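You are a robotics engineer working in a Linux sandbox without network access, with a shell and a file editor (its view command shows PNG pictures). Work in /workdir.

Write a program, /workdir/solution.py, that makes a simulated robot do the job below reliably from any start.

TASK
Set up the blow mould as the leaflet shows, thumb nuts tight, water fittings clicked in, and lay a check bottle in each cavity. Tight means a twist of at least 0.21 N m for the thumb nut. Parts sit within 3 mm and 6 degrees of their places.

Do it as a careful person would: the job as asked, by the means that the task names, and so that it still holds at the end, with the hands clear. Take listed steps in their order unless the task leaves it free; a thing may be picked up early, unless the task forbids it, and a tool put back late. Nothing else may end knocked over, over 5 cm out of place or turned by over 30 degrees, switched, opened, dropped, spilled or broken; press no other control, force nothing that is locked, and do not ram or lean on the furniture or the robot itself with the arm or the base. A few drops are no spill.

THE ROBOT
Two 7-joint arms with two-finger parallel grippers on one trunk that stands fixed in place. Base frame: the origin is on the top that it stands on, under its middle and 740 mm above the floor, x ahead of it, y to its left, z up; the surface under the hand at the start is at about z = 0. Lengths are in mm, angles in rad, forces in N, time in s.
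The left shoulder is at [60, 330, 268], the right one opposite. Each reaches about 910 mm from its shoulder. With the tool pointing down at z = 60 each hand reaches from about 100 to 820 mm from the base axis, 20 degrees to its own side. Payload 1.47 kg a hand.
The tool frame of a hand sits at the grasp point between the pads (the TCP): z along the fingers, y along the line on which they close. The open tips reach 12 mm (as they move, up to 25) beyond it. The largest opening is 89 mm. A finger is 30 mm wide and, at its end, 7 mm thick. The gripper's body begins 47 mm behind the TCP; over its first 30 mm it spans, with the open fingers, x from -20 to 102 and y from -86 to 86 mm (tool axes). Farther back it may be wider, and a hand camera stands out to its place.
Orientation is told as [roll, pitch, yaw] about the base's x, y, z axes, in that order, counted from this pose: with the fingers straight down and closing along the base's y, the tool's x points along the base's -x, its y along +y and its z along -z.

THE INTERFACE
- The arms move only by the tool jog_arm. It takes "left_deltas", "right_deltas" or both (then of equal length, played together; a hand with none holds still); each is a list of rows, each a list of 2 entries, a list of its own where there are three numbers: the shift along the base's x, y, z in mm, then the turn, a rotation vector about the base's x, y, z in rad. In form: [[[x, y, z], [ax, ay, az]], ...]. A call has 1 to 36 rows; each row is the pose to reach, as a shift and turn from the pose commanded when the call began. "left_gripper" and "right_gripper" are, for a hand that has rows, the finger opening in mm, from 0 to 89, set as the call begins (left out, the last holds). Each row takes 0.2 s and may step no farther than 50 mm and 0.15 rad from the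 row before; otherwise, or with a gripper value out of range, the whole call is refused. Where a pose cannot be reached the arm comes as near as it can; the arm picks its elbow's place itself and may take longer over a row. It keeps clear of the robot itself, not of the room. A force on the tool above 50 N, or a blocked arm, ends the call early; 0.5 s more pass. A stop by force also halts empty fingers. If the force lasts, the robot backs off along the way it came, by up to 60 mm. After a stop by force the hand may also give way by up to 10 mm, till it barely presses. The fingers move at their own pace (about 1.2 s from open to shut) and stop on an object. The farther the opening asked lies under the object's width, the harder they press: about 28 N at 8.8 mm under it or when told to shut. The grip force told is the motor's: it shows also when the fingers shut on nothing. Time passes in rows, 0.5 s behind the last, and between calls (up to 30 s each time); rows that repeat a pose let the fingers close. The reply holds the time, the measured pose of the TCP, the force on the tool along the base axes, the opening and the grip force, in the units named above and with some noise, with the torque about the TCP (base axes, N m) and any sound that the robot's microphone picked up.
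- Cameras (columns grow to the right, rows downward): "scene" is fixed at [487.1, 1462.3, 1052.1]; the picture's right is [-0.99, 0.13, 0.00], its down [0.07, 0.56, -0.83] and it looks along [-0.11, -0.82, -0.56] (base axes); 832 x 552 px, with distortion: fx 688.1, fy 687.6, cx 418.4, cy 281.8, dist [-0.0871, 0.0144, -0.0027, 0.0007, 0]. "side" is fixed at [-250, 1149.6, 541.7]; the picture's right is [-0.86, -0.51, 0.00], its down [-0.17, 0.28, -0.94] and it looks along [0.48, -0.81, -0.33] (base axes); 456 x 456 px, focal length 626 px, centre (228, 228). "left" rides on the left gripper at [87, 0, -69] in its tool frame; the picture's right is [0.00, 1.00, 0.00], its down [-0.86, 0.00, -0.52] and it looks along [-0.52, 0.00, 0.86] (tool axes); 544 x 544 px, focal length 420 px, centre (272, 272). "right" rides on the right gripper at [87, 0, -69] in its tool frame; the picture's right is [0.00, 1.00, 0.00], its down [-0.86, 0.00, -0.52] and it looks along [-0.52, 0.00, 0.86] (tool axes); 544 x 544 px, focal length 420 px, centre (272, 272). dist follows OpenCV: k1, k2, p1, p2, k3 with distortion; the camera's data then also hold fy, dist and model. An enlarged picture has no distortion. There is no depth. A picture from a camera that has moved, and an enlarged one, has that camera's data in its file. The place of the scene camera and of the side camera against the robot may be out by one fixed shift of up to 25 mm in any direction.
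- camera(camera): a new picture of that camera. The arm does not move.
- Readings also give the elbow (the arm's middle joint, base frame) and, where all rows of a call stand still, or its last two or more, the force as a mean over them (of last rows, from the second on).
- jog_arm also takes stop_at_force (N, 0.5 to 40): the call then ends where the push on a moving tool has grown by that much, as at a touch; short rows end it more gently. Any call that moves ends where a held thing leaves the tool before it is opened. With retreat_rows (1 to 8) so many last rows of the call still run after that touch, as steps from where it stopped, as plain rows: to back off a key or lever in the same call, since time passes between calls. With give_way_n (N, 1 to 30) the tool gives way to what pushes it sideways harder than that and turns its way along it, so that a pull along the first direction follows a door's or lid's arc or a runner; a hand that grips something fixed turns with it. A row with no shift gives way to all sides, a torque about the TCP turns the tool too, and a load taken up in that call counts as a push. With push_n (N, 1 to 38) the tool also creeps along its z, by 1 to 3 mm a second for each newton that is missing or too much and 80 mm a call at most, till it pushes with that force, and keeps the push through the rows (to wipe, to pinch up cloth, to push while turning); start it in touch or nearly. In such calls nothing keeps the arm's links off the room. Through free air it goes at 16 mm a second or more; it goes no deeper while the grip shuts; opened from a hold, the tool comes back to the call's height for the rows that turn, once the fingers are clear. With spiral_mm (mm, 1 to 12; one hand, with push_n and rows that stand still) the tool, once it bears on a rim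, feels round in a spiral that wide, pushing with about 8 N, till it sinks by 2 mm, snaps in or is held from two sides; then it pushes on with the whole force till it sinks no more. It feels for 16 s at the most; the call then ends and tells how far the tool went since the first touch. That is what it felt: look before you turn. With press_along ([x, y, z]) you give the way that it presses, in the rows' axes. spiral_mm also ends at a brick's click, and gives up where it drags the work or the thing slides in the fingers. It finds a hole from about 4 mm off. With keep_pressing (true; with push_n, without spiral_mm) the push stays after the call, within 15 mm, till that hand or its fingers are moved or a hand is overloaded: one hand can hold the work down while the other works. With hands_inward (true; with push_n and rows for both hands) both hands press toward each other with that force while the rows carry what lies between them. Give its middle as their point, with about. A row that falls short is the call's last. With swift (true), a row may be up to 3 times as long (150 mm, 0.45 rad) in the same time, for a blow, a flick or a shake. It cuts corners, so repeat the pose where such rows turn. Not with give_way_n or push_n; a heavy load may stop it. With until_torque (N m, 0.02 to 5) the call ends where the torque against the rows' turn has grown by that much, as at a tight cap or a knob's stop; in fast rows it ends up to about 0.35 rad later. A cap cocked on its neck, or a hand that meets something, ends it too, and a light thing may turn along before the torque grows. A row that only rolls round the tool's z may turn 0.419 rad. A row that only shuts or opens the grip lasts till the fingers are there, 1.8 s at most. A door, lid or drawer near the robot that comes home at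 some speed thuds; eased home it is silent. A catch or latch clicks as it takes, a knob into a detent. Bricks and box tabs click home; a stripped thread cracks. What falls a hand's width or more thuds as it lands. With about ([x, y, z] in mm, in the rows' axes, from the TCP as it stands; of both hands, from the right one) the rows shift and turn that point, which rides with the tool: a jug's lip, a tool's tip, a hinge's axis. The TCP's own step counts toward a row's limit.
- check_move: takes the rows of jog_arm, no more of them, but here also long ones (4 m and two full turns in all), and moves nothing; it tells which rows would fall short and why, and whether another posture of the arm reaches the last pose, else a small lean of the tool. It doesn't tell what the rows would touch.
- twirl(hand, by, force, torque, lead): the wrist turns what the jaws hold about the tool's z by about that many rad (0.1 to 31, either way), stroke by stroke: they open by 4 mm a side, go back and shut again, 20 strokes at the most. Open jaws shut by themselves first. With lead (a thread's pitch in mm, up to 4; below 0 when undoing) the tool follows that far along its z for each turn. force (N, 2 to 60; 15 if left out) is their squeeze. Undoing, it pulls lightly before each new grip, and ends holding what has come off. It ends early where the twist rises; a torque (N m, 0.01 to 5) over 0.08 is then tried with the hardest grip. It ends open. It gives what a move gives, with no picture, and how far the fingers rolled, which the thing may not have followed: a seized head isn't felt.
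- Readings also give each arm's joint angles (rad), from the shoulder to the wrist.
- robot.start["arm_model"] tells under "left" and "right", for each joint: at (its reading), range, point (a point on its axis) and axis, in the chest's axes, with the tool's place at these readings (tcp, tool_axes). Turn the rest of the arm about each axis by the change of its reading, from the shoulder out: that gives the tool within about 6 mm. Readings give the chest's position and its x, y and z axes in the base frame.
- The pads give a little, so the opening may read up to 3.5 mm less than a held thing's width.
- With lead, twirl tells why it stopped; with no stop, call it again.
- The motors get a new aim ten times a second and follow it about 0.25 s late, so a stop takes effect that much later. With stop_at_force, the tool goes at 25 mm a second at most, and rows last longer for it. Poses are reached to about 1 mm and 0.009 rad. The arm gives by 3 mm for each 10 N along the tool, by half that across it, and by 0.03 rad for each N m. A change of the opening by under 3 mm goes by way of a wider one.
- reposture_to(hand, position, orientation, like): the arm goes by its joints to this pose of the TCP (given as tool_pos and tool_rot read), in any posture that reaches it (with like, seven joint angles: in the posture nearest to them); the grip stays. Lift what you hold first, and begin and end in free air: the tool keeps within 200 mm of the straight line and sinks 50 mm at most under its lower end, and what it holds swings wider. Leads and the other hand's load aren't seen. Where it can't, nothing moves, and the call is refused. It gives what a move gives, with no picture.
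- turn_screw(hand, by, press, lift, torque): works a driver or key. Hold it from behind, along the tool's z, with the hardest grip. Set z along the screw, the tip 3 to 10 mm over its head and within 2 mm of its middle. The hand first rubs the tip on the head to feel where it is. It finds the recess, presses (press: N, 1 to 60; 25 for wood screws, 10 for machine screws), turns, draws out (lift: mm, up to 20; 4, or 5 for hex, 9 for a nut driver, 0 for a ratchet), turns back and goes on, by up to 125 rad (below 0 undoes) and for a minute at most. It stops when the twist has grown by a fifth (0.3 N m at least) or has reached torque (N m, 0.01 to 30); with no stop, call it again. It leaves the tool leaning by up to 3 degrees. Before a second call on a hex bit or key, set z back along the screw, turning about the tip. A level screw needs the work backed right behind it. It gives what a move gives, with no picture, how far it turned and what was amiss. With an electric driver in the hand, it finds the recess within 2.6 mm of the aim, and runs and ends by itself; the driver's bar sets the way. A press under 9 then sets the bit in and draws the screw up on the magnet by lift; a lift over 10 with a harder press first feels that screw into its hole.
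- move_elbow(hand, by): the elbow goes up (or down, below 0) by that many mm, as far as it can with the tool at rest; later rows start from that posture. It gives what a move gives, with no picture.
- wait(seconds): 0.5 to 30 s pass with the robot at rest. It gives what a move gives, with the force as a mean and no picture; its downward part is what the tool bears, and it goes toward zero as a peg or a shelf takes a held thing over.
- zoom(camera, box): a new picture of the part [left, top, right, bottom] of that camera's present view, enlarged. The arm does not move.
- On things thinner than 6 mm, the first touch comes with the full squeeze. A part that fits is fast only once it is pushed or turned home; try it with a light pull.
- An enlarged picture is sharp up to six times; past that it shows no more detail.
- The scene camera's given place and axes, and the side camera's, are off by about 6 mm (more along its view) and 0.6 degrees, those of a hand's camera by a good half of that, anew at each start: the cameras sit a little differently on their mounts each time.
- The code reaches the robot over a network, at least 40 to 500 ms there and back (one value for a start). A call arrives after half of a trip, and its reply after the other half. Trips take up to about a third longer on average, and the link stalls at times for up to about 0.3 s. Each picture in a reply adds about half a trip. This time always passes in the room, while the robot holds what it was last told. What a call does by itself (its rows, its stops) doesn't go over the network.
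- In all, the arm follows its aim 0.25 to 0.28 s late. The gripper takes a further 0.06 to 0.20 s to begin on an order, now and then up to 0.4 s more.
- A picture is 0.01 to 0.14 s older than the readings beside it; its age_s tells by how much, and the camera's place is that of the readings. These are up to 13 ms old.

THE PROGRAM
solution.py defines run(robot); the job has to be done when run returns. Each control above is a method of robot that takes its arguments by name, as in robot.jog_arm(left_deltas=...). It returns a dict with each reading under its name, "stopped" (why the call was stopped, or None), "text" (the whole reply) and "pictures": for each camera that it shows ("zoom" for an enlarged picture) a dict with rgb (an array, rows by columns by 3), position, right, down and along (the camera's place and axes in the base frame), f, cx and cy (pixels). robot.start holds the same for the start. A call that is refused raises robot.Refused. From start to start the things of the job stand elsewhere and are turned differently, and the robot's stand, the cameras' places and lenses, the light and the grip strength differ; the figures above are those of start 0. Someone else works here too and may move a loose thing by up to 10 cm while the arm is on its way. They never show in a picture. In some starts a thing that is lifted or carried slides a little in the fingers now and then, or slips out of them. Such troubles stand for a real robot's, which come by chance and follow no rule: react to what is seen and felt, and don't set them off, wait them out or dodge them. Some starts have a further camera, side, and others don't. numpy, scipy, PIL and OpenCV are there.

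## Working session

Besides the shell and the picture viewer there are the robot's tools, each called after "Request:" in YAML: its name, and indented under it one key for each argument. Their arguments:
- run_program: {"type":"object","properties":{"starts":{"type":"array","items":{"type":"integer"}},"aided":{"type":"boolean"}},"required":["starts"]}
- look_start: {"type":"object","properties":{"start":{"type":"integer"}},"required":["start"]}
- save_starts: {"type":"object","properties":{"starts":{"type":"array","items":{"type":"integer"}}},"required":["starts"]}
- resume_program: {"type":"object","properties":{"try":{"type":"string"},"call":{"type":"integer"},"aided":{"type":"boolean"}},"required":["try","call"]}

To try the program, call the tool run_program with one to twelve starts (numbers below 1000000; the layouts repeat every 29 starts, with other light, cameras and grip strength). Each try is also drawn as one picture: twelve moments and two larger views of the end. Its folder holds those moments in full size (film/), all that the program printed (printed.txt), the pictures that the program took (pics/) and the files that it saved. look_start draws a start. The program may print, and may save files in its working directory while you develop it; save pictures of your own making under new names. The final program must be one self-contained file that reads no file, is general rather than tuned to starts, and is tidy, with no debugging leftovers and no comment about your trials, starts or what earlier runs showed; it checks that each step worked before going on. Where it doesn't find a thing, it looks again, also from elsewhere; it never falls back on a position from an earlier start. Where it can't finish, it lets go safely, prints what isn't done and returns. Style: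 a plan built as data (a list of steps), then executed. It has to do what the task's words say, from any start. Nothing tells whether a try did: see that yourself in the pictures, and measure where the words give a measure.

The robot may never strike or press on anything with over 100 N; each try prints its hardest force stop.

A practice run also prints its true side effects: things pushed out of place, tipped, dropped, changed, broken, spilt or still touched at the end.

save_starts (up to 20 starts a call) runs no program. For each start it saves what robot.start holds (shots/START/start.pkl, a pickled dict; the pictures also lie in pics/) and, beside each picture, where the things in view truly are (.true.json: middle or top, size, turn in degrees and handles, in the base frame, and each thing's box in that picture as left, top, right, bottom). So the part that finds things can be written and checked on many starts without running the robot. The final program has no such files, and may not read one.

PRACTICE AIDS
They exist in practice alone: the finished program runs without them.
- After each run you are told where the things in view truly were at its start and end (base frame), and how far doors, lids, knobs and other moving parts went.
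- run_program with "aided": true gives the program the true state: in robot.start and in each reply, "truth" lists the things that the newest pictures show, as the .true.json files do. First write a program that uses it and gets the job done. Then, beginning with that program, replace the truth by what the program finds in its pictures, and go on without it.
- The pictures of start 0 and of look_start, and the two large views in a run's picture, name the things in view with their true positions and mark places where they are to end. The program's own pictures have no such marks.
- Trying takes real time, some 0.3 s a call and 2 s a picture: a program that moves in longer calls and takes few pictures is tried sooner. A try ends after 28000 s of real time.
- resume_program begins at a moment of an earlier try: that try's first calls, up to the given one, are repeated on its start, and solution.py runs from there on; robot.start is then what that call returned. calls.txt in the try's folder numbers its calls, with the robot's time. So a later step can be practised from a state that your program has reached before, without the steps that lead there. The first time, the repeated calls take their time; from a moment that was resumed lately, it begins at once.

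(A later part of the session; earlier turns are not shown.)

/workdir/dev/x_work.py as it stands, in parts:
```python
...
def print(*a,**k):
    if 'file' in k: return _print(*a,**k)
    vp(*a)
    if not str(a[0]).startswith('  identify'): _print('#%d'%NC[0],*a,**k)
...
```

```bash
cd /workdir; cat dev/src/80_work.py dev/src/90_plan.py dev/src/95_run.py; cat dev/x_work.py dev/build.py dev/ed.py
```

```text
# ---------------------------------------------------------------- doing the steps

ATTEMPTS = 12
TOLERANCE = (2.6, 0.09)     # mm and rad, a little under what the task allows
TIGHT = 0.32                # N m, with a margin over what the task asks
THREAD_LEAD = 1.25
BOTTLE_RADIUS = 23.2


class Worker:
    """Carries out the steps of the plan."""

    def __init__(self, robot):
        self.rig = Rig(robot)
        self.room, self.eyes = self.rig.room, Eyes(self.rig)
        self.planner = Planner(self.rig, self.eyes)
        self.fitted = {}        # the part of each step that is done, by the step's name
        self.fastened = set()   # the names of the steps whose parts were felt to be fast
        self.origin = None      # where the held thing was taken from

    def carry_out(self, step):
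        """Work at a step until its part is found to sit in its place."""
        for _ in range(ATTEMPTS):
            thing = self.part_for(step)
            try:
                if not self.is_done(step, thing):
                    self.advance(step, thing)
            except Trouble as trouble:
                print(f"{step.name}: {trouble}.")
                self.recover(step, thing)
                continue
            if self.is_done(step, thing):
                thing.placed, self.fitted[step.name] = True, thing
                return
        raise Trouble(f"gave up on the {step.name}")

    def review(self, step):
        """See that a step's part has stayed in its place, and take the step up again if it has not."""
        thing = self.fitted[step.name]
        if not self.is_found_in_place(step, thing):
            thing.placed = False
            del self.fitted[step.name]
            self.recover(step, thing)
            self.carry_out(step)

    def goal(self, step, hand=None):
        """A step's place, by one arm's own measure if a hand is given."""
        return self.eyes.mould_for.get(hand, self.eyes.mould.pose) @ step.place

    def sits(self, step, thing):
        return np.less(mismatch(step.kind, thing.pose, self.goal(step, self.rig.hand)), TOLERANCE).all()

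    def is_done(self, step, thing):
        return self.sits(step, thing) and (not step.fasten or step.name in self.fastened)

    def is_on_seat(self, step, thing):
        local = inv(self.goal(step)) @ thing.pose
        return norm(local[:2, 3]) < 3.5 and local[2, 3] < step.entry + 1 and local[2, 2] > 0.96

    def part_for(self, step):
        if all(thing.placed for thing in self.room.all_of(step.kind)):
            self.eyes.search()
        loose = [thing for thing in self.room.all_of(step.kind) if not thing.placed]
        if not loose:
            raise Trouble(f"no {step.kind.name} is to be found")
        return min(loose, key=lambda thing: norm((thing.pose - self.goal(step))[:3, 3]))

    def advance(self, step, thing):
        """Bring a step's part to its place, or at least to where it is easier to take."""
        ends = shifted(self.goal(step), Z * step.drop) @ np.array(step.kind.likes)
        move = self.planner.direct(thing, ends, axial=step.kind is NUT)
        if move is None:
            self.rearrange(thing)
            return
        self.fastened.discard(step.name)
        self.take_hold(thing, move)
        if not (step.fasten and self.is_on_seat(step, thing) and self.rig.is_caught()):
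            self.carry(move)
            step.bring(self, step, shifted(move.end.place, -Z * step.drop))
        if step.fasten:
            step.fasten(self, step)
            self.fastened.add(step.name)
        self.let_go(move.end.opening)
        if not self.is_found_in_place(step, thing, from_here=True):
            raise Trouble(f"the {thing.kind.name} is not found in its place")

    def recover(self, step, thing):
        """Free the hand after some trouble, and find the step's part again."""
        if self.rig.held:
            with contextlib.suppress(Trouble):
                self.put_back()
        self.stand_down()
        if not (thing.kind is BOTTLE and not thing.rechecked and self.feel_for_bottle(step, thing)):
            self.eyes.find_again(thing)

    # ---- checking

    def is_found_in_place(self, step, thing, from_here=False):
        if thing.kind is BOTTLE:
            return self.feel_for_bottle(step, thing) and self.sits(step, thing)
        thing.pose = self.goal(step, self.rig.hand)
        views = [self.rig.view(thing.middle, thing.shape.radius + 14)] if from_here else []
        return self.eyes.measure(thing, views) > 0.55 and self.sits(step, thing)

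    def feel_for_bottle(self, step, thing):
        """A bottle hardly shows in its cavity, so touch its top. Tells whether it lies there, and notes how high."""
        rig = self.rig
        top = apply(self.goal(step), Z * 32) + Z * BOTTLE_RADIUS
        poses = np.array([frame(top + Z * (45 + tip(0)), turn(Z * yaw) @ HAND_DOWN) for yaw in circle(8)])
        rig.reach(poses, np.zeros(len(poses)))
        rig.jaws(0)
        above = rig.aim
        if rig.glide(shifted(above, -Z * 30), 4, stop_at_force=2.5):
            rig.glide(shifted(above, -Z * 51), 1, stop_at_force=2.5)
        excess = rig.tool()[2, 3] - tip(0) - top[2]
        rig.glide(above, 10)
        if -3.5 < excess < 13:
            thing.pose = shifted(self.goal(step, rig.hand), Z * excess)
        return -3.5 < excess < 13

    # ---- taking and leaving

    def take_hold(self, thing, move):
        rig, start, grip = self.rig, move.start, move.grip
        self.planner.failed.append((move.hand, start.place @ grip.pose))
        rig.travel(move.hand, start.posture, hover_over(start.place @ grip.pose, start.place, thing.kind))
        rig.jaws(start.opening)
        seen = self.eyes.sight(thing, 8)
        if seen.merit < 0.45 and not thing.rechecked:
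            self.planner.failed.pop()
            raise Trouble(f"the {thing.kind.name} is not where it was")
        place = seen.pose @ inv(thing.pose) @ start.place if seen.merit > 0.45 else start.place
        thing.pose, tool = place, place @ grip.pose @ frame(-Y * rig.cameras[rig.hand].aside)
        if rig.hand_clearance(tool[None], start.opening, [thing])[0] < -0.5 or not rig.can_glide(tool):
            raise Trouble(f"the hand does not get at the {thing.kind.name}")
        if not rig.approach(tool, way_out(tool), 16):
            raise Trouble(f"the hand met something on its way to the {thing.kind.name}")
        rig.jaws(0)
        if not -3.5 < rig.gap - grip.width < 2:
            rig.jaws(start.opening)
            raise Trouble(f"the {thing.kind.name} was not gripped squarely")
        self.planner.failed.pop()
        self.origin = start._replace(place=place)
        rig.take(thing, grip.pose)

    def carry(self, move):
        rig, end, tool = self.rig, move.end, move.end.place @ move.grip.pose
        rig.rise()
        try:
            rig.travel(move.hand, end.posture, hover_over(tool, end.place, rig.held.kind))
        except Trouble:
            self.planner.failed += [(move.hand, tool)] if rig.held else []
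            raise

    def set_down(self, stop):
        tool = shifted(stop.place, -Z) @ self.rig.grasp
        self.rig.approach(tool, way_out(tool), 10, force=2.5)
        self.let_go(stop.opening)

    def let_go(self, opening):
        self.rig.held = None
        self.rig.jaws(opening)
        self.rig.rise()

    def rearrange(self, thing):
        """Set a thing down where and how it is easier to take."""
        move = self.planner.by_way_of_bench(thing)
        self.take_hold(thing, move)
        self.carry(move)
        self.eyes.check_grasp()
        self.set_down(move.end)
        self.eyes.find_again(thing)

    def put_back(self):
        """Return what the hand holds to where it was taken from."""
        rig, origin = self.rig, self.origin
        rig.rise()
        rig.travel(rig.hand, origin.posture, hover_over(origin.place @ rig.grasp, origin.place, rig.held.kind))
        self.set_down(origin)

    def stand_down(self):
        """Lower what the hand still holds until it bears, let go of it and draw the hand clear."""
        rig = self.rig
        rig.held = None
        with contextlib.suppress(Trouble):
            if rig.is_gripping:
                rig.glide(rig.tool())
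                rig.glide(shifted(rig.aim, -Z * rig.aim[2, 3]), 4, stop_at_force=3)
                rig.jaws(rig.gap + 10)
            rig.rise()

    # ---- bringing a part onto its seat

    def insert(self, step, place, leads=(), depth=0.0, force=4.0):
        """Lower the held part by way of some offsets to depth mm above its place, feeling for the seat at need."""
        rig, thing, hover = self.rig, self.rig.held, self.rig.aim
        for _ in range(3):
            self.eyes.check_grasp()
            seat = self.eyes.mould_error(apply(place, thing.shape.middle)) @ place
            lowest = shifted(seat, Z * max(depth, step.drop)) @ rig.grasp
            if rig.hand_clearance(lowest[None], rig.gap, [thing])[0] < -1:
                raise Trouble(f"the {thing.kind.name} has slid too far in the fingers")
            way = [shifted(seat, offset) @ rig.grasp for offset in leads or [Z * (step.entry + 3)]]
            if all(rig.glide(tool, 4, stop_at_force=force) for tool in way):
                rig.trim()
                if self.lower_to(seat[2, 3] + depth, force) < 1.5:
                    return
                rig.feel_round()
                if self.lower_to(seat[2, 3] + depth, force) < 2.2:
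                    return
            rig.glide(shifted(rig.aim, Z * (hover[2, 3] - rig.aim[2, 3])), 8)
        raise Trouble(f"the {thing.kind.name} does not go in")

    def lower_to(self, height, force):
        """Lower the held part to a height, or until it bears. Gives how far above that height it is then."""
        rig = self.rig
        rig.glide(shifted(rig.aim, Z * (height - 0.7 - rig.held.pose[2, 3])), 1.5, stop_at_force=force)
        return rig.held.pose[2, 3] - height

    def push_to_end(self, step, place):
        """Lower an insert a little short of its end of the pocket, and slide it up to that end."""
        rig, outward = self.rig, self.eyes.mould.pose[:3, 0] * np.sign(step.place[0, 3])
        self.insert(step, shifted(place, -4 * outward), depth=2.5)
        short = (place - rig.held.pose)[:3, 3] @ outward
        rig.glide(shifted(rig.aim, (short + 1.5) * outward), 1, stop_at_force=7)
        self.lower_to(place[2, 3], 5)

    def lay_on_stud(self, step, place):
        """Bring a bar down beside the inserts' blocks, and in over its stud."""
        aside, over_stud = 3 * self.eyes.mould.pose[:3, 0] * np.sign(step.place[0, 3]), STUD_TOP - MOULD_TOP + 2
        self.insert(step, place, [Z * (step.entry + 5) + aside, Z * over_stud + aside, Z * over_stud], depth=1)

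    def start_thread(self, step, place):
        """Set a nut on its stud, and turn it under a light push until it holds."""
        rig, nut = self.rig, self.rig.held
        for _ in range(2):
            self.insert(step, place, depth=7.4, force=3)
            if rig.roll_room() < 2.7:
                rig.roll(rig.roll_room() - 2.7, nut.middle)
            for _ in range(5):
                if rig.lean(-0.8 * Z)[2] > 3:
                    break
            rig.roll(2.5, nut.middle)
            if rig.is_caught():
                return
            rig.rise()
        raise Trouble("the thumb nut does not take the thread")

    def set_in_port(self, step, place):
        self.insert(step, place, depth=6)

    def lay_in_cavity(self, step, place):
        """Bring a bottle's bottom up to the base insert while its mouth is still above the neck's lip, and lower it."""
        rig, along = self.rig, self.eyes.mould.pose[:3, 0]
        self.insert(step, shifted(place, 3 * along), depth=16, force=2.5)
        rig.glide(shifted(rig.aim, -8 * along), 0.8, stop_at_force=2.5)
        rig.glide(shifted(rig.tool(), 1.3 * along))
        self.lower_to(place[2, 3] + step.drop - 1.3, 2.5)

    # ---- making a part fast

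    def tighten(self, step):
        """Take a centred grip on a nut that is on its thread, and turn it until it is tight."""
        rig, nut = self.rig, self.rig.held
        rig.held = None
        rig.jaws(rig.gap + 9)
        axis = self.goal(step, rig.hand)[:3, 3] * (1, 1, 0)
        upright = turned(rig.aim, swing(rig.aim[:3, 2], -Z), axis)[:3, :3]
        rig.glide(frame(axis + Z * (nut.pose[2, 3] + 5 + tip(nut.kind.holds[0].width)), upright), 2, stop_at_force=5)
        for _ in range(6):
            stop = rig.command("twirl", None, hand=rig.hand, by=20, lead=THREAD_LEAD, torque=TIGHT)["stopped"]
            if stop and "torque asked for" in stop:
                return
            if stop:
                break
        raise Trouble(f"the thumb nut does not get tight ({stop})")

    def click_in(self, step):
        """Press a fitting home, giving way sideways, and try it with a light pull."""
        rig, force = self.rig, np.zeros(3)
        for _ in range(14):
            force = rig.lean(0.2 * force * (1, 1, 0) - 1.5 * Z)
            if force[2] > (10 if rig.has_snapped else 25):
                break
        if not rig.is_caught():
            raise Trouble(f"the {step.kind.name} does not click in")
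# ---------------------------------------------------------------- the plan

# place: the part's pose in the mould's frame. entry: how far above it the part meets its seat's rim.
# bring, fasten: how it gets there and how it is made fast. drop: how far above its place it may be let go.
Step = namedtuple("Step", "name kind place entry bring fasten drop", defaults=[Worker.insert, None, 0])
BLUE_SIDE, RED_SIDE = SIDES
SIDE_NAMES = {BLUE_SIDE: "on the blue side", RED_SIDE: "on the red side"}
STUD_NAMES = {1: "on the far stud", -1: "on the near stud"}


def in_pocket(kind, x, side, **how):
    return Step(f"{kind.name} {SIDE_NAMES[side]}", kind, frame((x, side * POCKET_Y, POCKET_FLOOR)), **how)


def on_stud(kind, end, height, **how):
    return Step(f"{kind.name} {STUD_NAMES[end]}", kind, frame((end * STUD_X, 0, MOULD_TOP + height)), **how)


def in_hole(kind, x, side, spigot, **how):
    return Step(f"{kind.name} {SIDE_NAMES[side]}", kind, frame((x, side * HOLE_Y, MOULD_TOP - spigot)), spigot, **how)


def in_cavity(kind, x, side, **how):
    place = frame((x, side * POCKET_Y, POCKET_FLOOR + INSERT_HEIGHT - 0.7), turn(Y * np.pi / 2))
    return Step(f"{kind.name} {SIDE_NAMES[side]}", kind, place, **how)


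PLAN = [
    *(in_pocket(BASE, -49.25, side, entry=15.4, bring=Worker.push_to_end) for side in SIDES),
    *(in_pocket(NECK, 44.75, side, entry=15.4, bring=Worker.push_to_end) for side in SIDES),
    *(in_pocket(BODY, -4.5, side, entry=INSERT_HEIGHT) for side in SIDES),
    *(on_stud(BAR, end, 4.1, entry=22.5, bring=Worker.lay_on_stud, drop=3) for end in SIDES),
    *(on_stud(NUT, end, 8.1, entry=10.1, bring=Worker.start_thread, fasten=Worker.tighten) for end in SIDES),
    in_hole(BLUE, PORT_X, BLUE_SIDE, 11, bring=Worker.set_in_port, fasten=Worker.click_in),
    in_hole(RED, PORT_X, RED_SIDE, 11, bring=Worker.set_in_port, fasten=Worker.click_in),
    *(in_hole(BUSH, -side * GUIDE_X, side, 12.9) for side in SIDES),
    *(in_hole(PIN, side * GUIDE_X, side, 12.8) for side in SIDES),
    *(in_cavity(BOTTLE, -37.2, side, entry=24, bring=Worker.lay_in_cavity, drop=6.7) for side in SIDES),
]
UNCLAMPED = [step for step in PLAN if step.kind in (BLUE, RED, BUSH, PIN, BOTTLE)]
def run(robot):
    worker = Worker(robot)
    try:
        worker.eyes.survey()
        for step in PLAN:
            worker.carry_out(step)
        for step in UNCLAMPED:
            worker.review(step)
    except Trouble as trouble:
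        print(f"Stopped: {trouble}.")
    finally:
        worker.stand_down()
        for step in PLAN:
            if step.name not in worker.fitted:
                print(f"Not done: {step.name}.")
exec(open('/workdir/dev/x_log.py').read())
import resource,traceback,re,sys,io
VERB=open('verbose.txt','w')
def vp(*a): print(*a,file=VERB,flush=True)
NC=[0]; TRUTH={}
class Spy:
    def __init__(s,r): s.r=r; s.start=r.start; s.Refused=r.Refused
    def __getattr__(s,n):
        f=getattr(s.r,n)
        def g(**k):
            try: out=f(**k)
            except s.Refused as e:
                r=W[0].rig; vp('   REFUSED',n,r.hand,'from',r.joints(),r.tool()[:3,3],'to',np.array(k.get('like',0)),np.array(k.get('position',0)),'gap',r.gap,'held',r.held and r.held.kind.name,e); raise
            NC[0]+=1
            if 'truth' in out: TRUTH['now']=out['truth']
            if n in('jog_arm','twirl','reposture_to'):
                h=W[0].rig.hand; d=k.get(h+'_deltas'); opts={a:b for a,b in k.items() if not a.endswith('_deltas') and a not in('like','orientation','position','hand')}
                extra=[l.replace('the force on the tool changed by as much as was asked; the commanded pose now lies on the row\'s line, as far along as the tool got','touch') for l in out['text'].split('\n') if l.strip() and 'joints allow' not in l and not l.startswith(HANDS[h=='left']+'_') and not re.match(r'(t|left_\w+( angles)?|right_\w+( angles)?|chest \w+):',l)]
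                vp('   #%d'%NC[0],n[:5],h[0],np.round(d[-1][0],1) if d else '',len(d) if d else '',opts or '','->',np.array(out[h+'_tool_pos']),'F',np.array(out[h+'_contact_force']),'gap',out[h+'_finger_gap'],' | '.join(extra)[:400])
            return out
        return g
W=[]
def wrap(cls,name,after):
    f=getattr(cls,name)
    def g(self,*a,**k):
        pre=self.rig.grasp.copy() if self.rig.grasp is not None else None; t=time.time()
        r=f(self,*a,**k); after(self,a,r,pre,time.time()-t); return r
    setattr(cls,name,g)
def tilt(p): return np.degrees(np.arccos(np.clip(-p[2,2],-1,1)))
def a_direct(s,a,m,pre,t):
    if m: vp(' move',a[0].kind.name,a[0].middle.round(),'%s c%.1f(%.1f %.1f %.1f) tilt %.0f->%.0f open %.0f tip %s end %s %.0fs'%(m.hand,m.cost,m.grip.cost,m.start.cost,m.end.cost,tilt(m.start.place@m.grip.pose),tilt(m.end.place@m.grip.pose),m.start.opening-m.grip.width,(m.grip.pose[:3,3]+tip(m.grip.width)*m.grip.pose[:3,2]).round(0),m.end.place[:3,3].round(0),t))
wrap(Planner,'direct',a_direct)
def a_sight(s,a,r,pre,t):
    vp('  sight v%d'%r.views[0].n,a[0].kind.name,'shift',r.middle-a[0].middle,'turn %.3f'%mismatch(r.kind,r.pose,a[0].pose)[1],'merit %.2f'%r.merit); LOG.setdefault('sights',[]).append((r.views[0].n,r.kind.name,a[0].pose,r.pose,[(x.kind.name,x.pose) for x in s.room.besides(a[0])]))
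wrap(Eyes,'sight',a_sight)
_agree=agreement; LAST=[]
def agreement(*a,**k):
    r=_agree(*a,**k); LAST.append(r); del LAST[:-3]; return r
_cg=Eyes.check_grasp
def true_near(th):
    c=[t for t in TRUTH.get('now') or [] if t.get('name')==th.kind.name and 'centre' in t]
    if not c: return None
    return min(c,key=lambda t:norm(np.array(t['centre'])-th.middle))
def cg(s):
    pre=s.rig.grasp.copy(); th=s.rig.held; room=[(x.kind.name,x.pose) for x in s.room.besides(th)]
    try: _cg(s)
    finally:
        tool=LOG['views'][-1]['tool']; d=inv(s.rig.grasp)@pre; m=apply(inv(pre),th.shape.middle); t=true_near(th)
        tr='' if not t else 'true slide %s tilt %s'%(apply(inv(tool),t['centre'])-m,t.get('tilt'))
        p1=tool@inv(s.rig.grasp)
        vp('  grasp v%d'%(len(LOG['views'])-1),th.kind.name,'slide',apply(d,m)-m,'turn',(rotvec(d[:3,:3])*1000).round(),'agree %.2f'%_agree(th.shape,p1,[LASTV[0]],s.room.besides(th)),tr); LOG.setdefault('grasps',[]).append((len(LOG['views'])-1,th.kind.name,tool@inv(pre),p1,room))
Eyes.check_grasp=cg
LASTV=[None]; _v2=Rig.view
def v2(s,*a,**k): LASTV[0]=_v2(s,*a,**k); return LASTV[0]
Rig.view=v2
_ms=Eyes.measure
def ms(s,th,views=()):
    p0=th.pose; r=_ms(s,th,views); t=true_near(th); m0=apply(p0,th.shape.middle)
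    vp('  measure v%d'%(len(LOG['views'])-1),th.kind.name,'off',th.middle-m0,'turn %.3f'%mismatch(th.kind,th.pose,p0)[1],'merit %.2f'%r,'' if not t else 'true off %s tilt %s'%(t['centre']-m0,t.get('tilt')))
    LOG.setdefault('sights',[]).append((len(LOG['views'])-1,th.kind.name,p0,th.pose,[(x.kind.name,x.pose) for x in s.room.besides(th)])); return r
Eyes.measure=ms
wrap(Worker,'feel_for_bottle',lambda s,a,r,pre,t: vp('  feel',r,'excess %.1f'%(a[1].pose[2,3]-s.goal(a[0])[2,3])))
wrap(Eyes,'mould_error',lambda s,a,r,pre,t: vp('  mould v%d'%(len(LOG['views'])-1),'vs own',apply(r@s.mould.pose@inv(s.mould_for[s.rig.hand]),a[0])-a[0],'vs mean',apply(r,a[0])-a[0],'yaw %.1f'%(1000*yaw_of(r)),'agree %.2f'%LAST[-1]))
_print=print
def print(*a,**k):
    if 'file' in k: return _print(*a,**k)
    vp(*a)
    if not str(a[0]).startswith('  identify'): _print('#%d'%NC[0],*a,**k)
_co=Worker.carry_out
def snap(w): pickle.dump(dict(room=[(x.kind.name,x.pose,x.placed,x.merit) for x in w.room.things],cams={h:(c.mount,c.correction,c.tint,c.aside) for h,c in w.rig.cameras.items()},mf=w.eyes.mould_for,bench=w.eyes.bench,aims=w.rig.aims,hand=w.rig.hand,parked=w.rig.parked,fitted={k:w.room.things.index(t) for k,t in w.fitted.items()},start={k:W[1][k] for k in('arm_model','chest position')},call=NC[0],tool=w.rig.tool()),open('snap%d.pkl'%NC[0],'wb'))
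def co(s,step):
    if 'surveyed' not in LOG: LOG['surveyed']=[(x.kind.name,x.pose) for x in s.room.things]; LOG['bench']=s.eyes.bench
    vp('== STEP',step.name,'call',NC[0],'real %.0f'%(time.time()-T0)); snap(s); _co(s,step)
Worker.carry_out=co
_init=Worker.__init__
def init(s,robot):
    W.append(s); W.append(robot.start)
    import os
    if 'arm_model' not in robot.start or robot.start['t']>1:
        kinds={k.name:k for k in (*SMALL_KINDS,BAR,MOULD,TRAY,BAR_REST,LEAFLET,ARM_COLUMN,POLE)}
        d=pickle.load(open(open('/workdir/dev/resume.txt').read().strip(),'rb')); robot.start={**robot.start,**d['start']}; W[1]=robot.start
        robot.start['pictures']={h:dict(position=[0,0,0],right=X,down=Y,along=Z) for h in HANDS}
        _init(s,robot); s.room.things[:]=[Thing(kinds[n],p,placed=pl,merit=m) for n,p,pl,m in d['room']]
        for h,c in d['cams'].items(): s.rig.cameras[h]=Camera(*c)
        s.eyes.mould=s.room.all_of(MOULD)[0]; s.eyes.mould_for=d['mf']; s.eyes.bench=d['bench']; s.rig.hand=d['hand']; s.rig.parked=set(); NC[0]=d['call']
        s.fitted={k:s.room.things[i] for k,i in d['fitted'].items()}; s.eyes.survey=lambda:None; s.fastened=set(s.fitted)
        co0=Worker.carry_out; Worker.carry_out=lambda self,st: None if st.name in self.fitted else co0(self,st)
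    else: _init(s,robot)
Worker.__init__=init
_run=run
def run(robot):
    try: _run(Spy(robot))
    except Exception: print(traceback.format_exc())
    finally: save(W[0].rig)
    _print(' '*1200); _print('fitted',len(W[0].fitted),'calls',NC[0],'views',len(LOG['views']),'real %.0f cpu %.0f mem %d'%(time.time()-T0,time.process_time(),resource.getrusage(0).ru_maxrss/1000))
import glob,sys
def source(): return '\n\n'.join(open(f).read().rstrip('\n')+'\n' for f in sorted(glob.glob('/workdir/dev/src/*.py')))
if __name__=='__main__':
    s=source()
    if len(sys.argv)>1: s+="\nexec(open('/workdir/dev/%s').read())\n"%sys.argv[1]
    open('/workdir/solution.py','w').write(s); print(len(s.split('\n')),'lines')
def sub(p,old,new):
    import glob
    if '/' not in p: p=glob.glob('/workdir/dev/src/%s*'%p)[0]
    s=open(p).read(); assert s.count(old)==1,(p,old,s.count(old)); open(p,'w').write(s.replace(old,new))
def cut(p,a,b,new):
    import glob
    if '/' not in p: p=glob.glob('/workdir/dev/src/%s*'%p)[0]
    s=open(p).read(); assert s.count(a)==1,(a,s.count(a)); i=s.index(a); j=len(s) if b is None else s.index(b,i+1); open(p,'w').write(s[:i]+new+s[j:])
```

```bash
cd /workdir; python3 dev/build.py && python3 -c "import solution; print('ok')"; cat dev/t_plan.py; (timeout 500 python3 dev/t_plan.py 025_start3 > v/p3.txt 2>&1 &  timeout 500 python3 dev/t_plan.py 025_start5 > v/p5.txt 2>&1; wait); cat v/p3.txt v/p5.txt; du -sh runs; df -h /workdir | tail -1
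```

```text
2124 lines
ok
exec(open('/workdir/dev/lib.py').read())
class Rob:
    def __init__(s,l): s.start=startpkl(l)
def show(m,th):
    a,b=m.start.place@m.grip.pose,m.end.place@m.grip.pose
    return '%s c%.1f(%.1f %.1f %.1f) tilt %.0f->%.0f open %.0f tcp %s end %s'%(m.hand[0],m.cost,m.grip.cost,m.start.cost,m.end.cost,np.degrees(np.arccos(-a[2,2]*.99999)),np.degrees(np.arccos(-b[2,2]*.99999)),m.start.opening-m.grip.width,(m.grip.pose[:3,3]+tip(m.grip.width)*m.grip.pose[:3,2]).round(0),m.end.place[:3,3].round(0))
quiet=sys.argv[1]=='q'
for run in sys.argv[1+quiet:]:
    g=Log(run); l=int(glob.glob('/workdir/runs/%s*'%run)[0].split('start')[1])%29
    rig=Rig(Rob(l)); rig.arms=g.arms; rig.room=g.room(g.L.get('surveyed')); eyes=Eyes(rig); eyes.bench=g.L['bench'] if 'bench' in g.L else np.array([[-50,-600],[650,700.]]); P=Planner(rig,eyes); room=rig.room; eyes.mould=room.all_of(MOULD)[0]
    mould=room.all_of(MOULD)[0]; print('==',run); T=time.time()
    for st in PLAN:
        c=[t for t in room.all_of(st.kind) if not t.placed]
        if not c: continue
        goal=mould.pose@st.place; th=min(c,key=lambda t:norm(t.middle-goal[:3,3])); t=time.time()
        ends=shifted(goal,Z*st.drop)@np.array(st.kind.likes); ms=[]; p0=th.pose
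        for _ in range(3):
            m=P.direct(th,ends,st.kind is NUT)
            if m: ms.append(m); break
            try: m=P.by_way_of_bench(th)
            except Trouble: ms=[]; break
            ms.append(m); th.pose=m.end.place
            if st.kind is NUT and .5<th.pose[2,2]<.9: th.pose=frame(th.pose[:3,3]*(1,1,0))
        th.pose=p0
        if not quiet or len(ms)!=1 or ms[0].cost>5 or time.time()-t>15: print('%-12s'%st.kind.name[:12],th.middle.round(0),'%.0f'%np.degrees(angle(th.pose[:3,:3]@th.kind.rests[0],Z)),'%.1fs'%(time.time()-t),' || '.join(show(m,th) for m in ms) or 'NONE',flush=True)
        th.pose=goal; th.placed=True
        if ms: rig.hand=ms[-1].hand
    print('   %.0fs'%(time.time()-T))
== 025_start3
base insert  [193.  10.  19.] 0 1.2s l c1.3(1.0 0.3 0.1) tilt 0->0 open 14 tcp [ 8.  0. 21.] end [ 256. -183.   25.]
base insert  [151. 115.  19.] 0 1.5s l c2.2(1.2 0.9 0.1) tilt 0->0 open 14 tcp [13.  0. 21.] end [ 256. -318.   25.]
neck insert  [ 56. -94.  19.] 0 2.1s r c3.0(1.2 1.2 0.3) tilt 0->0 open 14 tcp [-3.  0. 24.] end [ 350. -183.   25.]
neck insert  [407. 167.  19.] 0 1.4s l c2.0(0.9 0.1 0.7) tilt 0->0 open 14 tcp [-8.  0. 21.] end [ 350. -318.   25.]
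body insert  [ 103. -231.   19.] 0 8.0s l c3.6(1.2 1.7 0.7) tilt 30->30 open 6 tcp [ 9.  0. 14.] end [440. 219.   0.] || l c1.1(0.9 0.1 0.1) tilt 0->0 open 14 tcp [ 0.  0. 21.] end [ 301. -183.   25.]
body insert  [382.  65.  19.] 0 0.5s l c1.1(0.9 0.1 0.2) tilt 0->0 open 14 tcp [ 0.  0. 21.] end [ 301. -318.   25.]
clamp bar    [ 447. -236.   16.] 0 1.1s l c1.7(1.3 0.1 0.2) tilt 0->0 open 14 tcp [ 0.  0. -2.] end [ 374. -250.   47.]
clamp bar    [ 511. -235.   16.] 0 3.8s l c3.4(1.5 0.8 1.1) tilt 0->0 open 14 tcp [0. 9. 5.] end [ 238. -251.   47.]
thumb nut    [ 329. -691.    7.] 0 0.3s r c2.7(1.8 0.4 0.2) tilt 0->0 open 9 tcp [0. 0. 5.] end [ 374. -250.   48.]
thumb nut    [ 163. -653.   13.] 90 6.6s r c3.3(1.9 1.2 0.2) tilt 45->0 open 14 tcp [-2.  0. -1.] end [316.  42.   7.] || l c2.4(1.8 0.2 0.1) tilt 0->0 open 14 tcp [0. 0. 5.] end [ 238. -251.   48.]
blue water f [  49. -547.   18.] 0 5.8s r c3.0(1.1 0.6 1.0) tilt 15->15 open 14 tcp [ 2.  0. 18.] end [ 226. -123.   29.]
red water fi [ 236. -418.   26.] 0 4.9s l c4.2(1.2 1.0 1.8) tilt 15->15 open 14 tcp [-8.  0. 16.] end [ 226. -379.   29.]
guide bush   [ 369. -439.   10.] 90 15.8s r c3.8(1.6 1.7 0.3) tilt 0->0 open 6 tcp [-5.  0. 15.] end [335.  48.  10.] || l c5.1(2.1 0.2 2.8) tilt 0->90 open 14 tcp [-6.  0. 36.] end [ 278. -123.   27.]
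guide bush   [ 296. -761.   17.] 0 2.4s r c2.0(1.1 0.2 0.3) tilt 0->0 open 14 tcp [ 0.  0. 18.] end [ 334. -378.   27.]
guide pin    [ 449. -386.   28.] 0 1.2s r c1.1(0.7 0.2 0.2) tilt 0->0 open 14 tcp [ 0.  0. 22.] end [ 334. -122.   27.]
guide pin    [ 493. -382.   28.] 0 3.9s r c1.8(0.7 0.5 0.6) tilt 15->15 open 14 tcp [-4.  0. 22.] end [ 278. -379.   27.]
check bottle [ 384. -528.   42.] 4 6.2s r c2.8(1.3 0.2 1.3) tilt 1->0 open 14 tcp [-4.  0. 35.] end [ 268. -183.   69.]
check bottle [ 377. -608.   41.] 4 6.8s r c3.2(1.3 0.2 1.7) tilt 1->0 open 14 tcp [-4.  0. 35.] end [ 268. -318.   69.]
   74s
== 025_start5
base insert  [404. 175.  19.] 0 1.1s l c1.5(1.0 0.4 0.1) tilt 0->0 open 14 tcp [ 8.  0. 21.] end [255.  18.  25.]
base insert  [141. 253.  19.] 0 1.7s r c2.7(1.0 0.6 0.7) tilt 15->15 open 14 tcp [ 7.  0. 24.] end [ 255. -118.   25.]
neck insert  [97. 83. 19.] 0 1.9s r c2.4(1.0 0.8 0.6) tilt 15->15 open 14 tcp [-8.  0. 25.] end [349.  18.  25.]
neck insert  [428. 293.  19.] 0 0.8s l c1.5(0.9 0.2 0.1) tilt 0->0 open 14 tcp [-8.  0. 21.] end [ 349. -118.   25.]
body insert  [303. 314.  19.] 0 1.0s r c1.5(0.9 0.2 0.1) tilt 0->0 open 14 tcp [ 0.  0. 21.] end [299.  18.  25.]
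body insert  [562. 226.  19.] 0 0.7s l c1.4(0.9 0.1 0.1) tilt 0->0 open 14 tcp [ 0.  0. 21.] end [ 299. -118.   25.]
clamp bar    [452.  10.  16.] 0 1.1s l c1.6(1.3 0.1 0.2) tilt 0->0 open 14 tcp [ 0.  0. -2.] end [372. -50.  47.]
clamp bar    [516.  10.  16.] 0 0.9s l c1.6(1.3 0.1 0.2) tilt 0->0 open 14 tcp [ 0.  0. -2.] end [236. -50.  47.]
thumb nut    [ 163. -222.    7.] 0 0.3s l c2.1(1.8 0.1 0.1) tilt 0->0 open 14 tcp [0. 0. 5.] end [372. -50.  48.]
thumb nut    [ 152. -364.    7.] 0 2.2s r c8.2(2.7 2.8 2.3) tilt 30->30 open 14 tcp [2. 0. 9.] end [440. 218.   0.] || l c2.1(1.8 0.1 0.1) tilt 0->0 open 14 tcp [0. 0. 5.] end [236. -50.  48.]
blue water f [ 493. -232.   18.] 0 1.1s r c2.1(1.5 0.1 0.2) tilt 0->0 open 14 tcp [-9.  0. 18.] end [224.  78.  29.]
red water fi [ 311. -239.   11.] 72 5.0s r c5.2(2.4 0.5 2.2) tilt 3->75 open 14 tcp [-4.  0. 33.] end [ 224. -178.   29.]
guide bush   [ 479. -126.   17.] 0 2.1s r c1.4(1.1 0.1 0.2) tilt 0->0 open 14 tcp [ 0.  0. 18.] end [276.  78.  27.]
guide bush   [ 468. -252.   11.] 91 2.4s r c5.6(2.5 1.2 2.0) tilt 16->75 open 14 tcp [-4.  0. 33.] end [ 332. -178.   27.]
guide pin    [ 525. -141.   28.] 0 1.2s r c0.9(0.7 0.1 0.1) tilt 0->0 open 14 tcp [ 0.  0. 22.] end [332.  78.  27.]
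guide pin    [  91. -137.   28.] 0 3.2s l c1.8(0.7 0.3 0.4) tilt 15->15 open 14 tcp [-4.  0. 22.] end [ 276. -178.   27.]
check bottle [ 386. -345.   41.] 0 7.1s l c3.0(1.3 0.7 1.0) tilt 15->0 open 14 tcp [ 4.  0. 35.] end [267.  18.  69.]
check bottle [ 385. -424.   41.] 0 6.4s r c3.0(1.3 0.2 1.2) tilt 0->0 open 14 tcp [-4.  0. 35.] end [ 267. -118.   69.]
   40s
2.0G	runs
/dev/vda        252G  3.5G   78G   5% /
```

```bash
cd /workdir; python3 dev/build.py x_work.py; cp -r dev/src dev/src_028
```

```text
2126 lines
```

Request:
run_program:
  starts: [3,5,4,14]
  aided: true

```text
start 3: the program ran to its end; ended at 2229 s after 999 calls; force stops 0; side effects: none; picture: runs/028_start3/film.png
truly, at the start (base frame, mm): base insert middle [150.0, 115.0, 19.0], turned -55.0 degrees; base insert middle [192.0, 10.0, 19.0], turned 74.0 degrees; body insert middle [103.0, -231.0, 19.0], turned -77.0 degrees; body insert middle [382.0, 66.0, 19.0], turned -13.0 degrees; neck insert middle [55.0, -93.0, 19.0], turned 175.0 degrees; neck insert middle [406.0, 167.0, 19.0], turned 158.0 degrees; clamp bar middle [447.0, -236.0, 16.0], turned -90.0 degrees; guide pin middle [493.0, -382.0, 28.0], turned 77.0 degrees; guide bush middle [368.0, -439.0, 10.0], turned 167.0 degrees; check bottle middle [383.0, -528.0, 42.0], turned -94.0 degrees; clamp bar middle [511.0, -235.0, 16.0], turned -90.0 degrees; guide pin middle [448.0, -385.0, 28.0], turned -44.0 degrees; guide bush middle [296.0, -760.0, 18.0], turned -126.0 degrees; check bottle middle [377.0, -608.0, 42.0], turned -94.0 degrees; thumb nut middle [329.0, -691.0, 7.0], turned 126.0 degrees; blue water fitting middle [49.0, -547.0, 18.0], turned -78.0 degrees
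truly, at the end (base frame, mm): base insert middle [256.0, -318.0, 43.0], turned -89.0 degrees; base insert middle [256.0, -182.0, 43.0], turned -90.0 degrees; body insert middle [301.0, -318.0, 43.0], turned 90.0 degrees; body insert middle [301.0, -182.0, 43.0], turned -90.0 degrees; neck insert middle [350.0, -182.0, 43.0], turned -90.0 degrees; neck insert middle [350.0, -318.0, 43.0], turned -90.0 degrees; clamp bar middle [374.0, -250.0, 44.0], turned -90.0 degrees; guide pin middle [277.0, -378.0, 55.0], turned 108.0 degrees; guide bush middle [277.0, -122.0, 45.0], turned -91.0 degrees; check bottle middle [310.0, -182.0, 61.0], turned -90.0 degrees; clamp bar middle [238.0, -249.0, 44.0], turned 91.0 degrees; guide pin middle [333.0, -122.0, 55.0], turned 31.0 degrees; guide bush middle [333.0, -378.0, 45.0], turned -117.0 degrees; check bottle middle [311.0, -318.0, 62.0], turned -90.0 degrees; thumb nut middle [373.0, -250.0, 55.0], turned -70.0 degrees; blue water fitting middle [225.0, -122.0, 47.0], turned -43.0 degrees
#505 blue water fitting on the blue side: the blue water fitting is not found in its place.
#541 blue water fitting on the blue side: the blue water fitting does not click in.
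#593 blue water fitting on the blue side: the blue water fitting does not click in.
#696 red water fitting on the red side: the red water fitting does not go in.
#762 guide bush on the blue side: the guide bush slipped out of the fingers.
solution.py:1928: UserWarning: Gimbal lock detected. Setting third angle to zero since it is not possible to uniquely determine all angles.
  rig.travel(move.hand, end.posture, hover_over(tool, end.place, rig.held.kind))
#877 guide pin on the red side: the guide pin does not sit in the fingers as it should.
                                                                                                                                                                                                                                                                                                                                                                                                                                                                                                                                                                                                                                                                                                                                                                                                                                                                                                                                                                                                                                                                                                                                                                                                                                                
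fitted 18 calls 999 views 191 real 2690 cpu 196 mem 368

start 5: the program ran to its end; ended at 1543 s after 689 calls; force stops 0; side effects: none; picture: runs/028_start5/film.png
truly, at the start (base frame, mm): base insert middle [405.0, 175.0, 19.0], turned -158.0 degrees; base insert middle [142.0, 254.0, 19.0], turned -112.0 degrees; body insert middle [563.0, 226.0, 19.0], turned 170.0 degrees; body insert middle [304.0, 315.0, 19.0], turned 162.0 degrees; neck insert middle [429.0, 293.0, 19.0], turned 82.0 degrees; neck insert middle [98.0, 83.0, 19.0], turned -13.0 degrees; clamp bar middle [453.0, 10.0, 16.0], turned -90.0 degrees; guide pin middle [92.0, -136.0, 28.0], turned -46.0 degrees; guide bush middle [479.0, -125.0, 18.0], turned 100.0 degrees; check bottle middle [388.0, -344.0, 42.0], turned -91.0 degrees; clamp bar middle [517.0, 10.0, 16.0], turned -90.0 degrees; guide pin middle [525.0, -140.0, 28.0], turned 87.0 degrees; guide bush middle [469.0, -251.0, 10.0], turned -48.0 degrees; check bottle middle [386.0, -424.0, 42.0], turned -91.0 degrees; thumb nut middle [153.0, -364.0, 7.0], turned 104.0 degrees; blue water fitting middle [494.0, -231.0, 18.0], turned -106.0 degrees
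truly, at the end (base frame, mm): base insert middle [256.0, 18.0, 43.0], turned -91.0 degrees; base insert middle [256.0, -118.0, 43.0], turned -90.0 degrees; body insert middle [301.0, -118.0, 43.0], turned -90.0 degrees; body insert middle [301.0, 18.0, 43.0], turned 90.0 degrees; neck insert middle [349.0, -118.0, 43.0], turned -90.0 degrees; neck insert middle [349.0, 18.0, 43.0], turned -90.0 degrees; clamp bar middle [372.0, -50.0, 44.0], turned -90.0 degrees; guide pin middle [277.0, -178.0, 55.0], turned -91.0 degrees; guide bush middle [277.0, 78.0, 45.0], turned 133.0 degrees; check bottle middle [310.0, 18.0, 62.0], turned -90.0 degrees; clamp bar middle [237.0, -49.0, 44.0], turned -91.0 degrees; guide pin middle [333.0, 78.0, 55.0], turned 112.0 degrees; guide bush middle [333.0, -178.0, 45.0], turned 59.0 degrees; check bottle middle [310.0, -118.0, 62.0], turned -90.0 degrees; thumb nut middle [237.0, -50.0, 55.0], turned 45.0 degrees; blue water fitting middle [225.0, 78.0, 47.0], turned -16.0 degrees
                                                                                                                                                                                                                                                                                                                                                                                                                                                                                                                                                                                                                                                                                                                                                                                                                                                                                                                                                                                                                                                                                                                                                                                                                                                
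fitted 18 calls 689 views 154 real 1990 cpu 120 mem 337

start 4: the program ran to its end; ended at 2021 s after 853 calls; force stops 0; side effects: none; picture: runs/028_start4/film.png
truly, at the start (base frame, mm): base insert middle [135.0, 55.0, 19.0], turned 53.0 degrees; base insert middle [468.0, 235.0, 19.0], turned -9.0 degrees; body insert middle [247.0, 244.0, 19.0], turned 161.0 degrees; body insert middle [509.0, 394.0, 19.0], turned -167.0 degrees; neck insert middle [386.0, 253.0, 19.0], turned 105.0 degrees; neck insert middle [340.0, 363.0, 19.0], turned -66.0 degrees; clamp bar middle [453.0, 60.0, 16.0], turned -90.0 degrees; guide pin middle [352.0, -179.0, 16.0], turned -117.0 degrees; guide bush middle [141.0, -93.0, 18.0], turned -38.0 degrees; check bottle middle [385.0, -271.0, 42.0], turned -89.0 degrees; clamp bar middle [517.0, 60.0, 16.0], turned -90.0 degrees; guide pin middle [496.0, -74.0, 28.0], turned 115.0 degrees; guide bush middle [246.0, -190.0, 11.0], turned -7.0 degrees; check bottle middle [386.0, -351.0, 42.0], turned -89.0 degrees; thumb nut middle [180.0, -291.0, 10.0], turned 71.0 degrees; blue water fitting middle [211.0, -489.0, 18.0], turned -99.0 degrees
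truly, at the end (base frame, mm): base insert middle [256.0, 68.0, 43.0], turned -90.0 degrees; base insert middle [256.0, -68.0, 43.0], turned -90.0 degrees; body insert middle [301.0, 68.0, 43.0], turned 90.0 degrees; body insert middle [301.0, -68.0, 43.0], turned 90.0 degrees; neck insert middle [350.0, 68.0, 43.0], turned -90.0 degrees; neck insert middle [350.0, -68.0, 43.0], turned -90.0 degrees; clamp bar middle [373.0, 1.0, 44.0], turned -90.0 degrees; guide pin middle [277.0, -128.0, 55.0], turned -69.0 degrees; guide bush middle [277.0, 128.0, 45.0], turned -116.0 degrees; check bottle middle [309.0, 68.0, 62.0], turned -90.0 degrees; clamp bar middle [237.0, 0.0, 44.0], turned -90.0 degrees; guide pin middle [333.0, 128.0, 55.0], turned 145.0 degrees; guide bush middle [333.0, -128.0, 45.0], turned 45.0 degrees; check bottle middle [310.0, -68.0, 62.0], turned -90.0 degrees; thumb nut middle [237.0, 0.0, 55.0], turned 147.0 degrees; blue water fitting middle [225.0, 128.0, 47.0], turned 21.0 degrees
#245 body insert on the blue side: the body insert slipped out of the fingers.
#523 blue water fitting on the blue side: the blue water fitting does not click in.
#647 guide bush on the red side: the guide bush was not gripped squarely.
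                                                                                                                                                                                                                                                                                                                                                                                                                                                                                                                                                                                                                                                                                                                                                                                                                                                                                                                                                                                                                                                                                                                                                                                                                                                
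fitted 18 calls 853 views 185 real 2442 cpu 225 mem 362

start 14: the program ran to its end; ended at 2103 s after 866 calls; force stops 0; side effects: none; picture: runs/028_start14/film.png
truly, at the start (base frame, mm): base insert middle [441.0, 337.0, 19.0], turned -80.0 degrees; base insert middle [197.0, 310.0, 19.0], turned 62.0 degrees; body insert middle [412.0, 193.0, 19.0], turned -45.0 degrees; body insert middle [145.0, 211.0, 19.0], turned 78.0 degrees; neck insert middle [444.0, 414.0, 19.0], turned 16.0 degrees; neck insert middle [316.0, 216.0, 19.0], turned -91.0 degrees; clamp bar middle [453.0, 10.0, 16.0], turned -90.0 degrees; guide pin middle [524.0, -244.0, 28.0], turned -4.0 degrees; guide bush middle [270.0, -556.0, 18.0], turned 75.0 degrees; check bottle middle [376.0, -327.0, 42.0], turned -90.0 degrees; clamp bar middle [517.0, 10.0, 16.0], turned -90.0 degrees; guide pin middle [436.0, -182.0, 28.0], turned -41.0 degrees; guide bush middle [323.0, -235.0, 18.0], turned 53.0 degrees; check bottle middle [375.0, -407.0, 42.0], turned -90.0 degrees; thumb nut middle [193.0, -527.0, 7.0], turned -54.0 degrees; blue water fitting middle [271.0, -217.0, 26.0], turned 2.0 degrees
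truly, at the end (base frame, mm): base insert middle [256.0, -118.0, 43.0], turned -90.0 degrees; base insert middle [256.0, 18.0, 43.0], turned -90.0 degrees; body insert middle [300.0, 18.0, 43.0], turned -90.0 degrees; body insert middle [301.0, -118.0, 43.0], turned 90.0 degrees; neck insert middle [350.0, -118.0, 43.0], turned -90.0 degrees; neck insert middle [350.0, 18.0, 43.0], turned -90.0 degrees; clamp bar middle [374.0, -50.0, 44.0], turned -90.0 degrees; guide pin middle [277.0, -178.0, 55.0], turned -16.0 degrees; guide bush middle [333.0, -178.0, 45.0], turned 71.0 degrees; check bottle middle [309.0, 18.0, 62.0], turned -90.0 degrees; clamp bar middle [238.0, -51.0, 44.0], turned -90.0 degrees; guide pin middle [333.0, 78.0, 55.0], turned 11.0 degrees; guide bush middle [277.0, 78.0, 45.0], turned -161.0 degrees; check bottle middle [310.0, -118.0, 62.0], turned -90.0 degrees; thumb nut middle [237.0, -50.0, 55.0], turned 62.0 degrees; blue water fitting middle [225.0, 78.0, 47.0], turned 176.0 degrees
#141 base insert on the blue side: the base insert slipped out of the fingers.
#266 body insert on the blue side: the body insert was not gripped squarely.
#368 clamp bar on the near stud: the clamp bar slipped out of the fingers.
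#401 thumb nut on the far stud: no hand gets hold of the thumb nut.
#408 thumb nut on the far stud: no hand gets hold of the thumb nut.
#415 thumb nut on the far stud: no hand gets hold of the thumb nut.
#422 thumb nut on the far stud: no hand gets hold of the thumb nut.
#429 thumb nut on the far stud: no hand gets hold of the thumb nut.
#436 thumb nut on the far stud: no hand gets hold of the thumb nut.
#458 thumb nut on the far stud: the thumb nut slipped out of the fingers.
                                                                                                                                                                                                                                                                                                                                                                                                                                                                                                                                                                                                                                                                                                                                                                                                                                                                                                                                                                                                                                                                                                                                                                                                                                                
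fitted 18 calls 866 views 196 real 2570 cpu 301 mem 375
```

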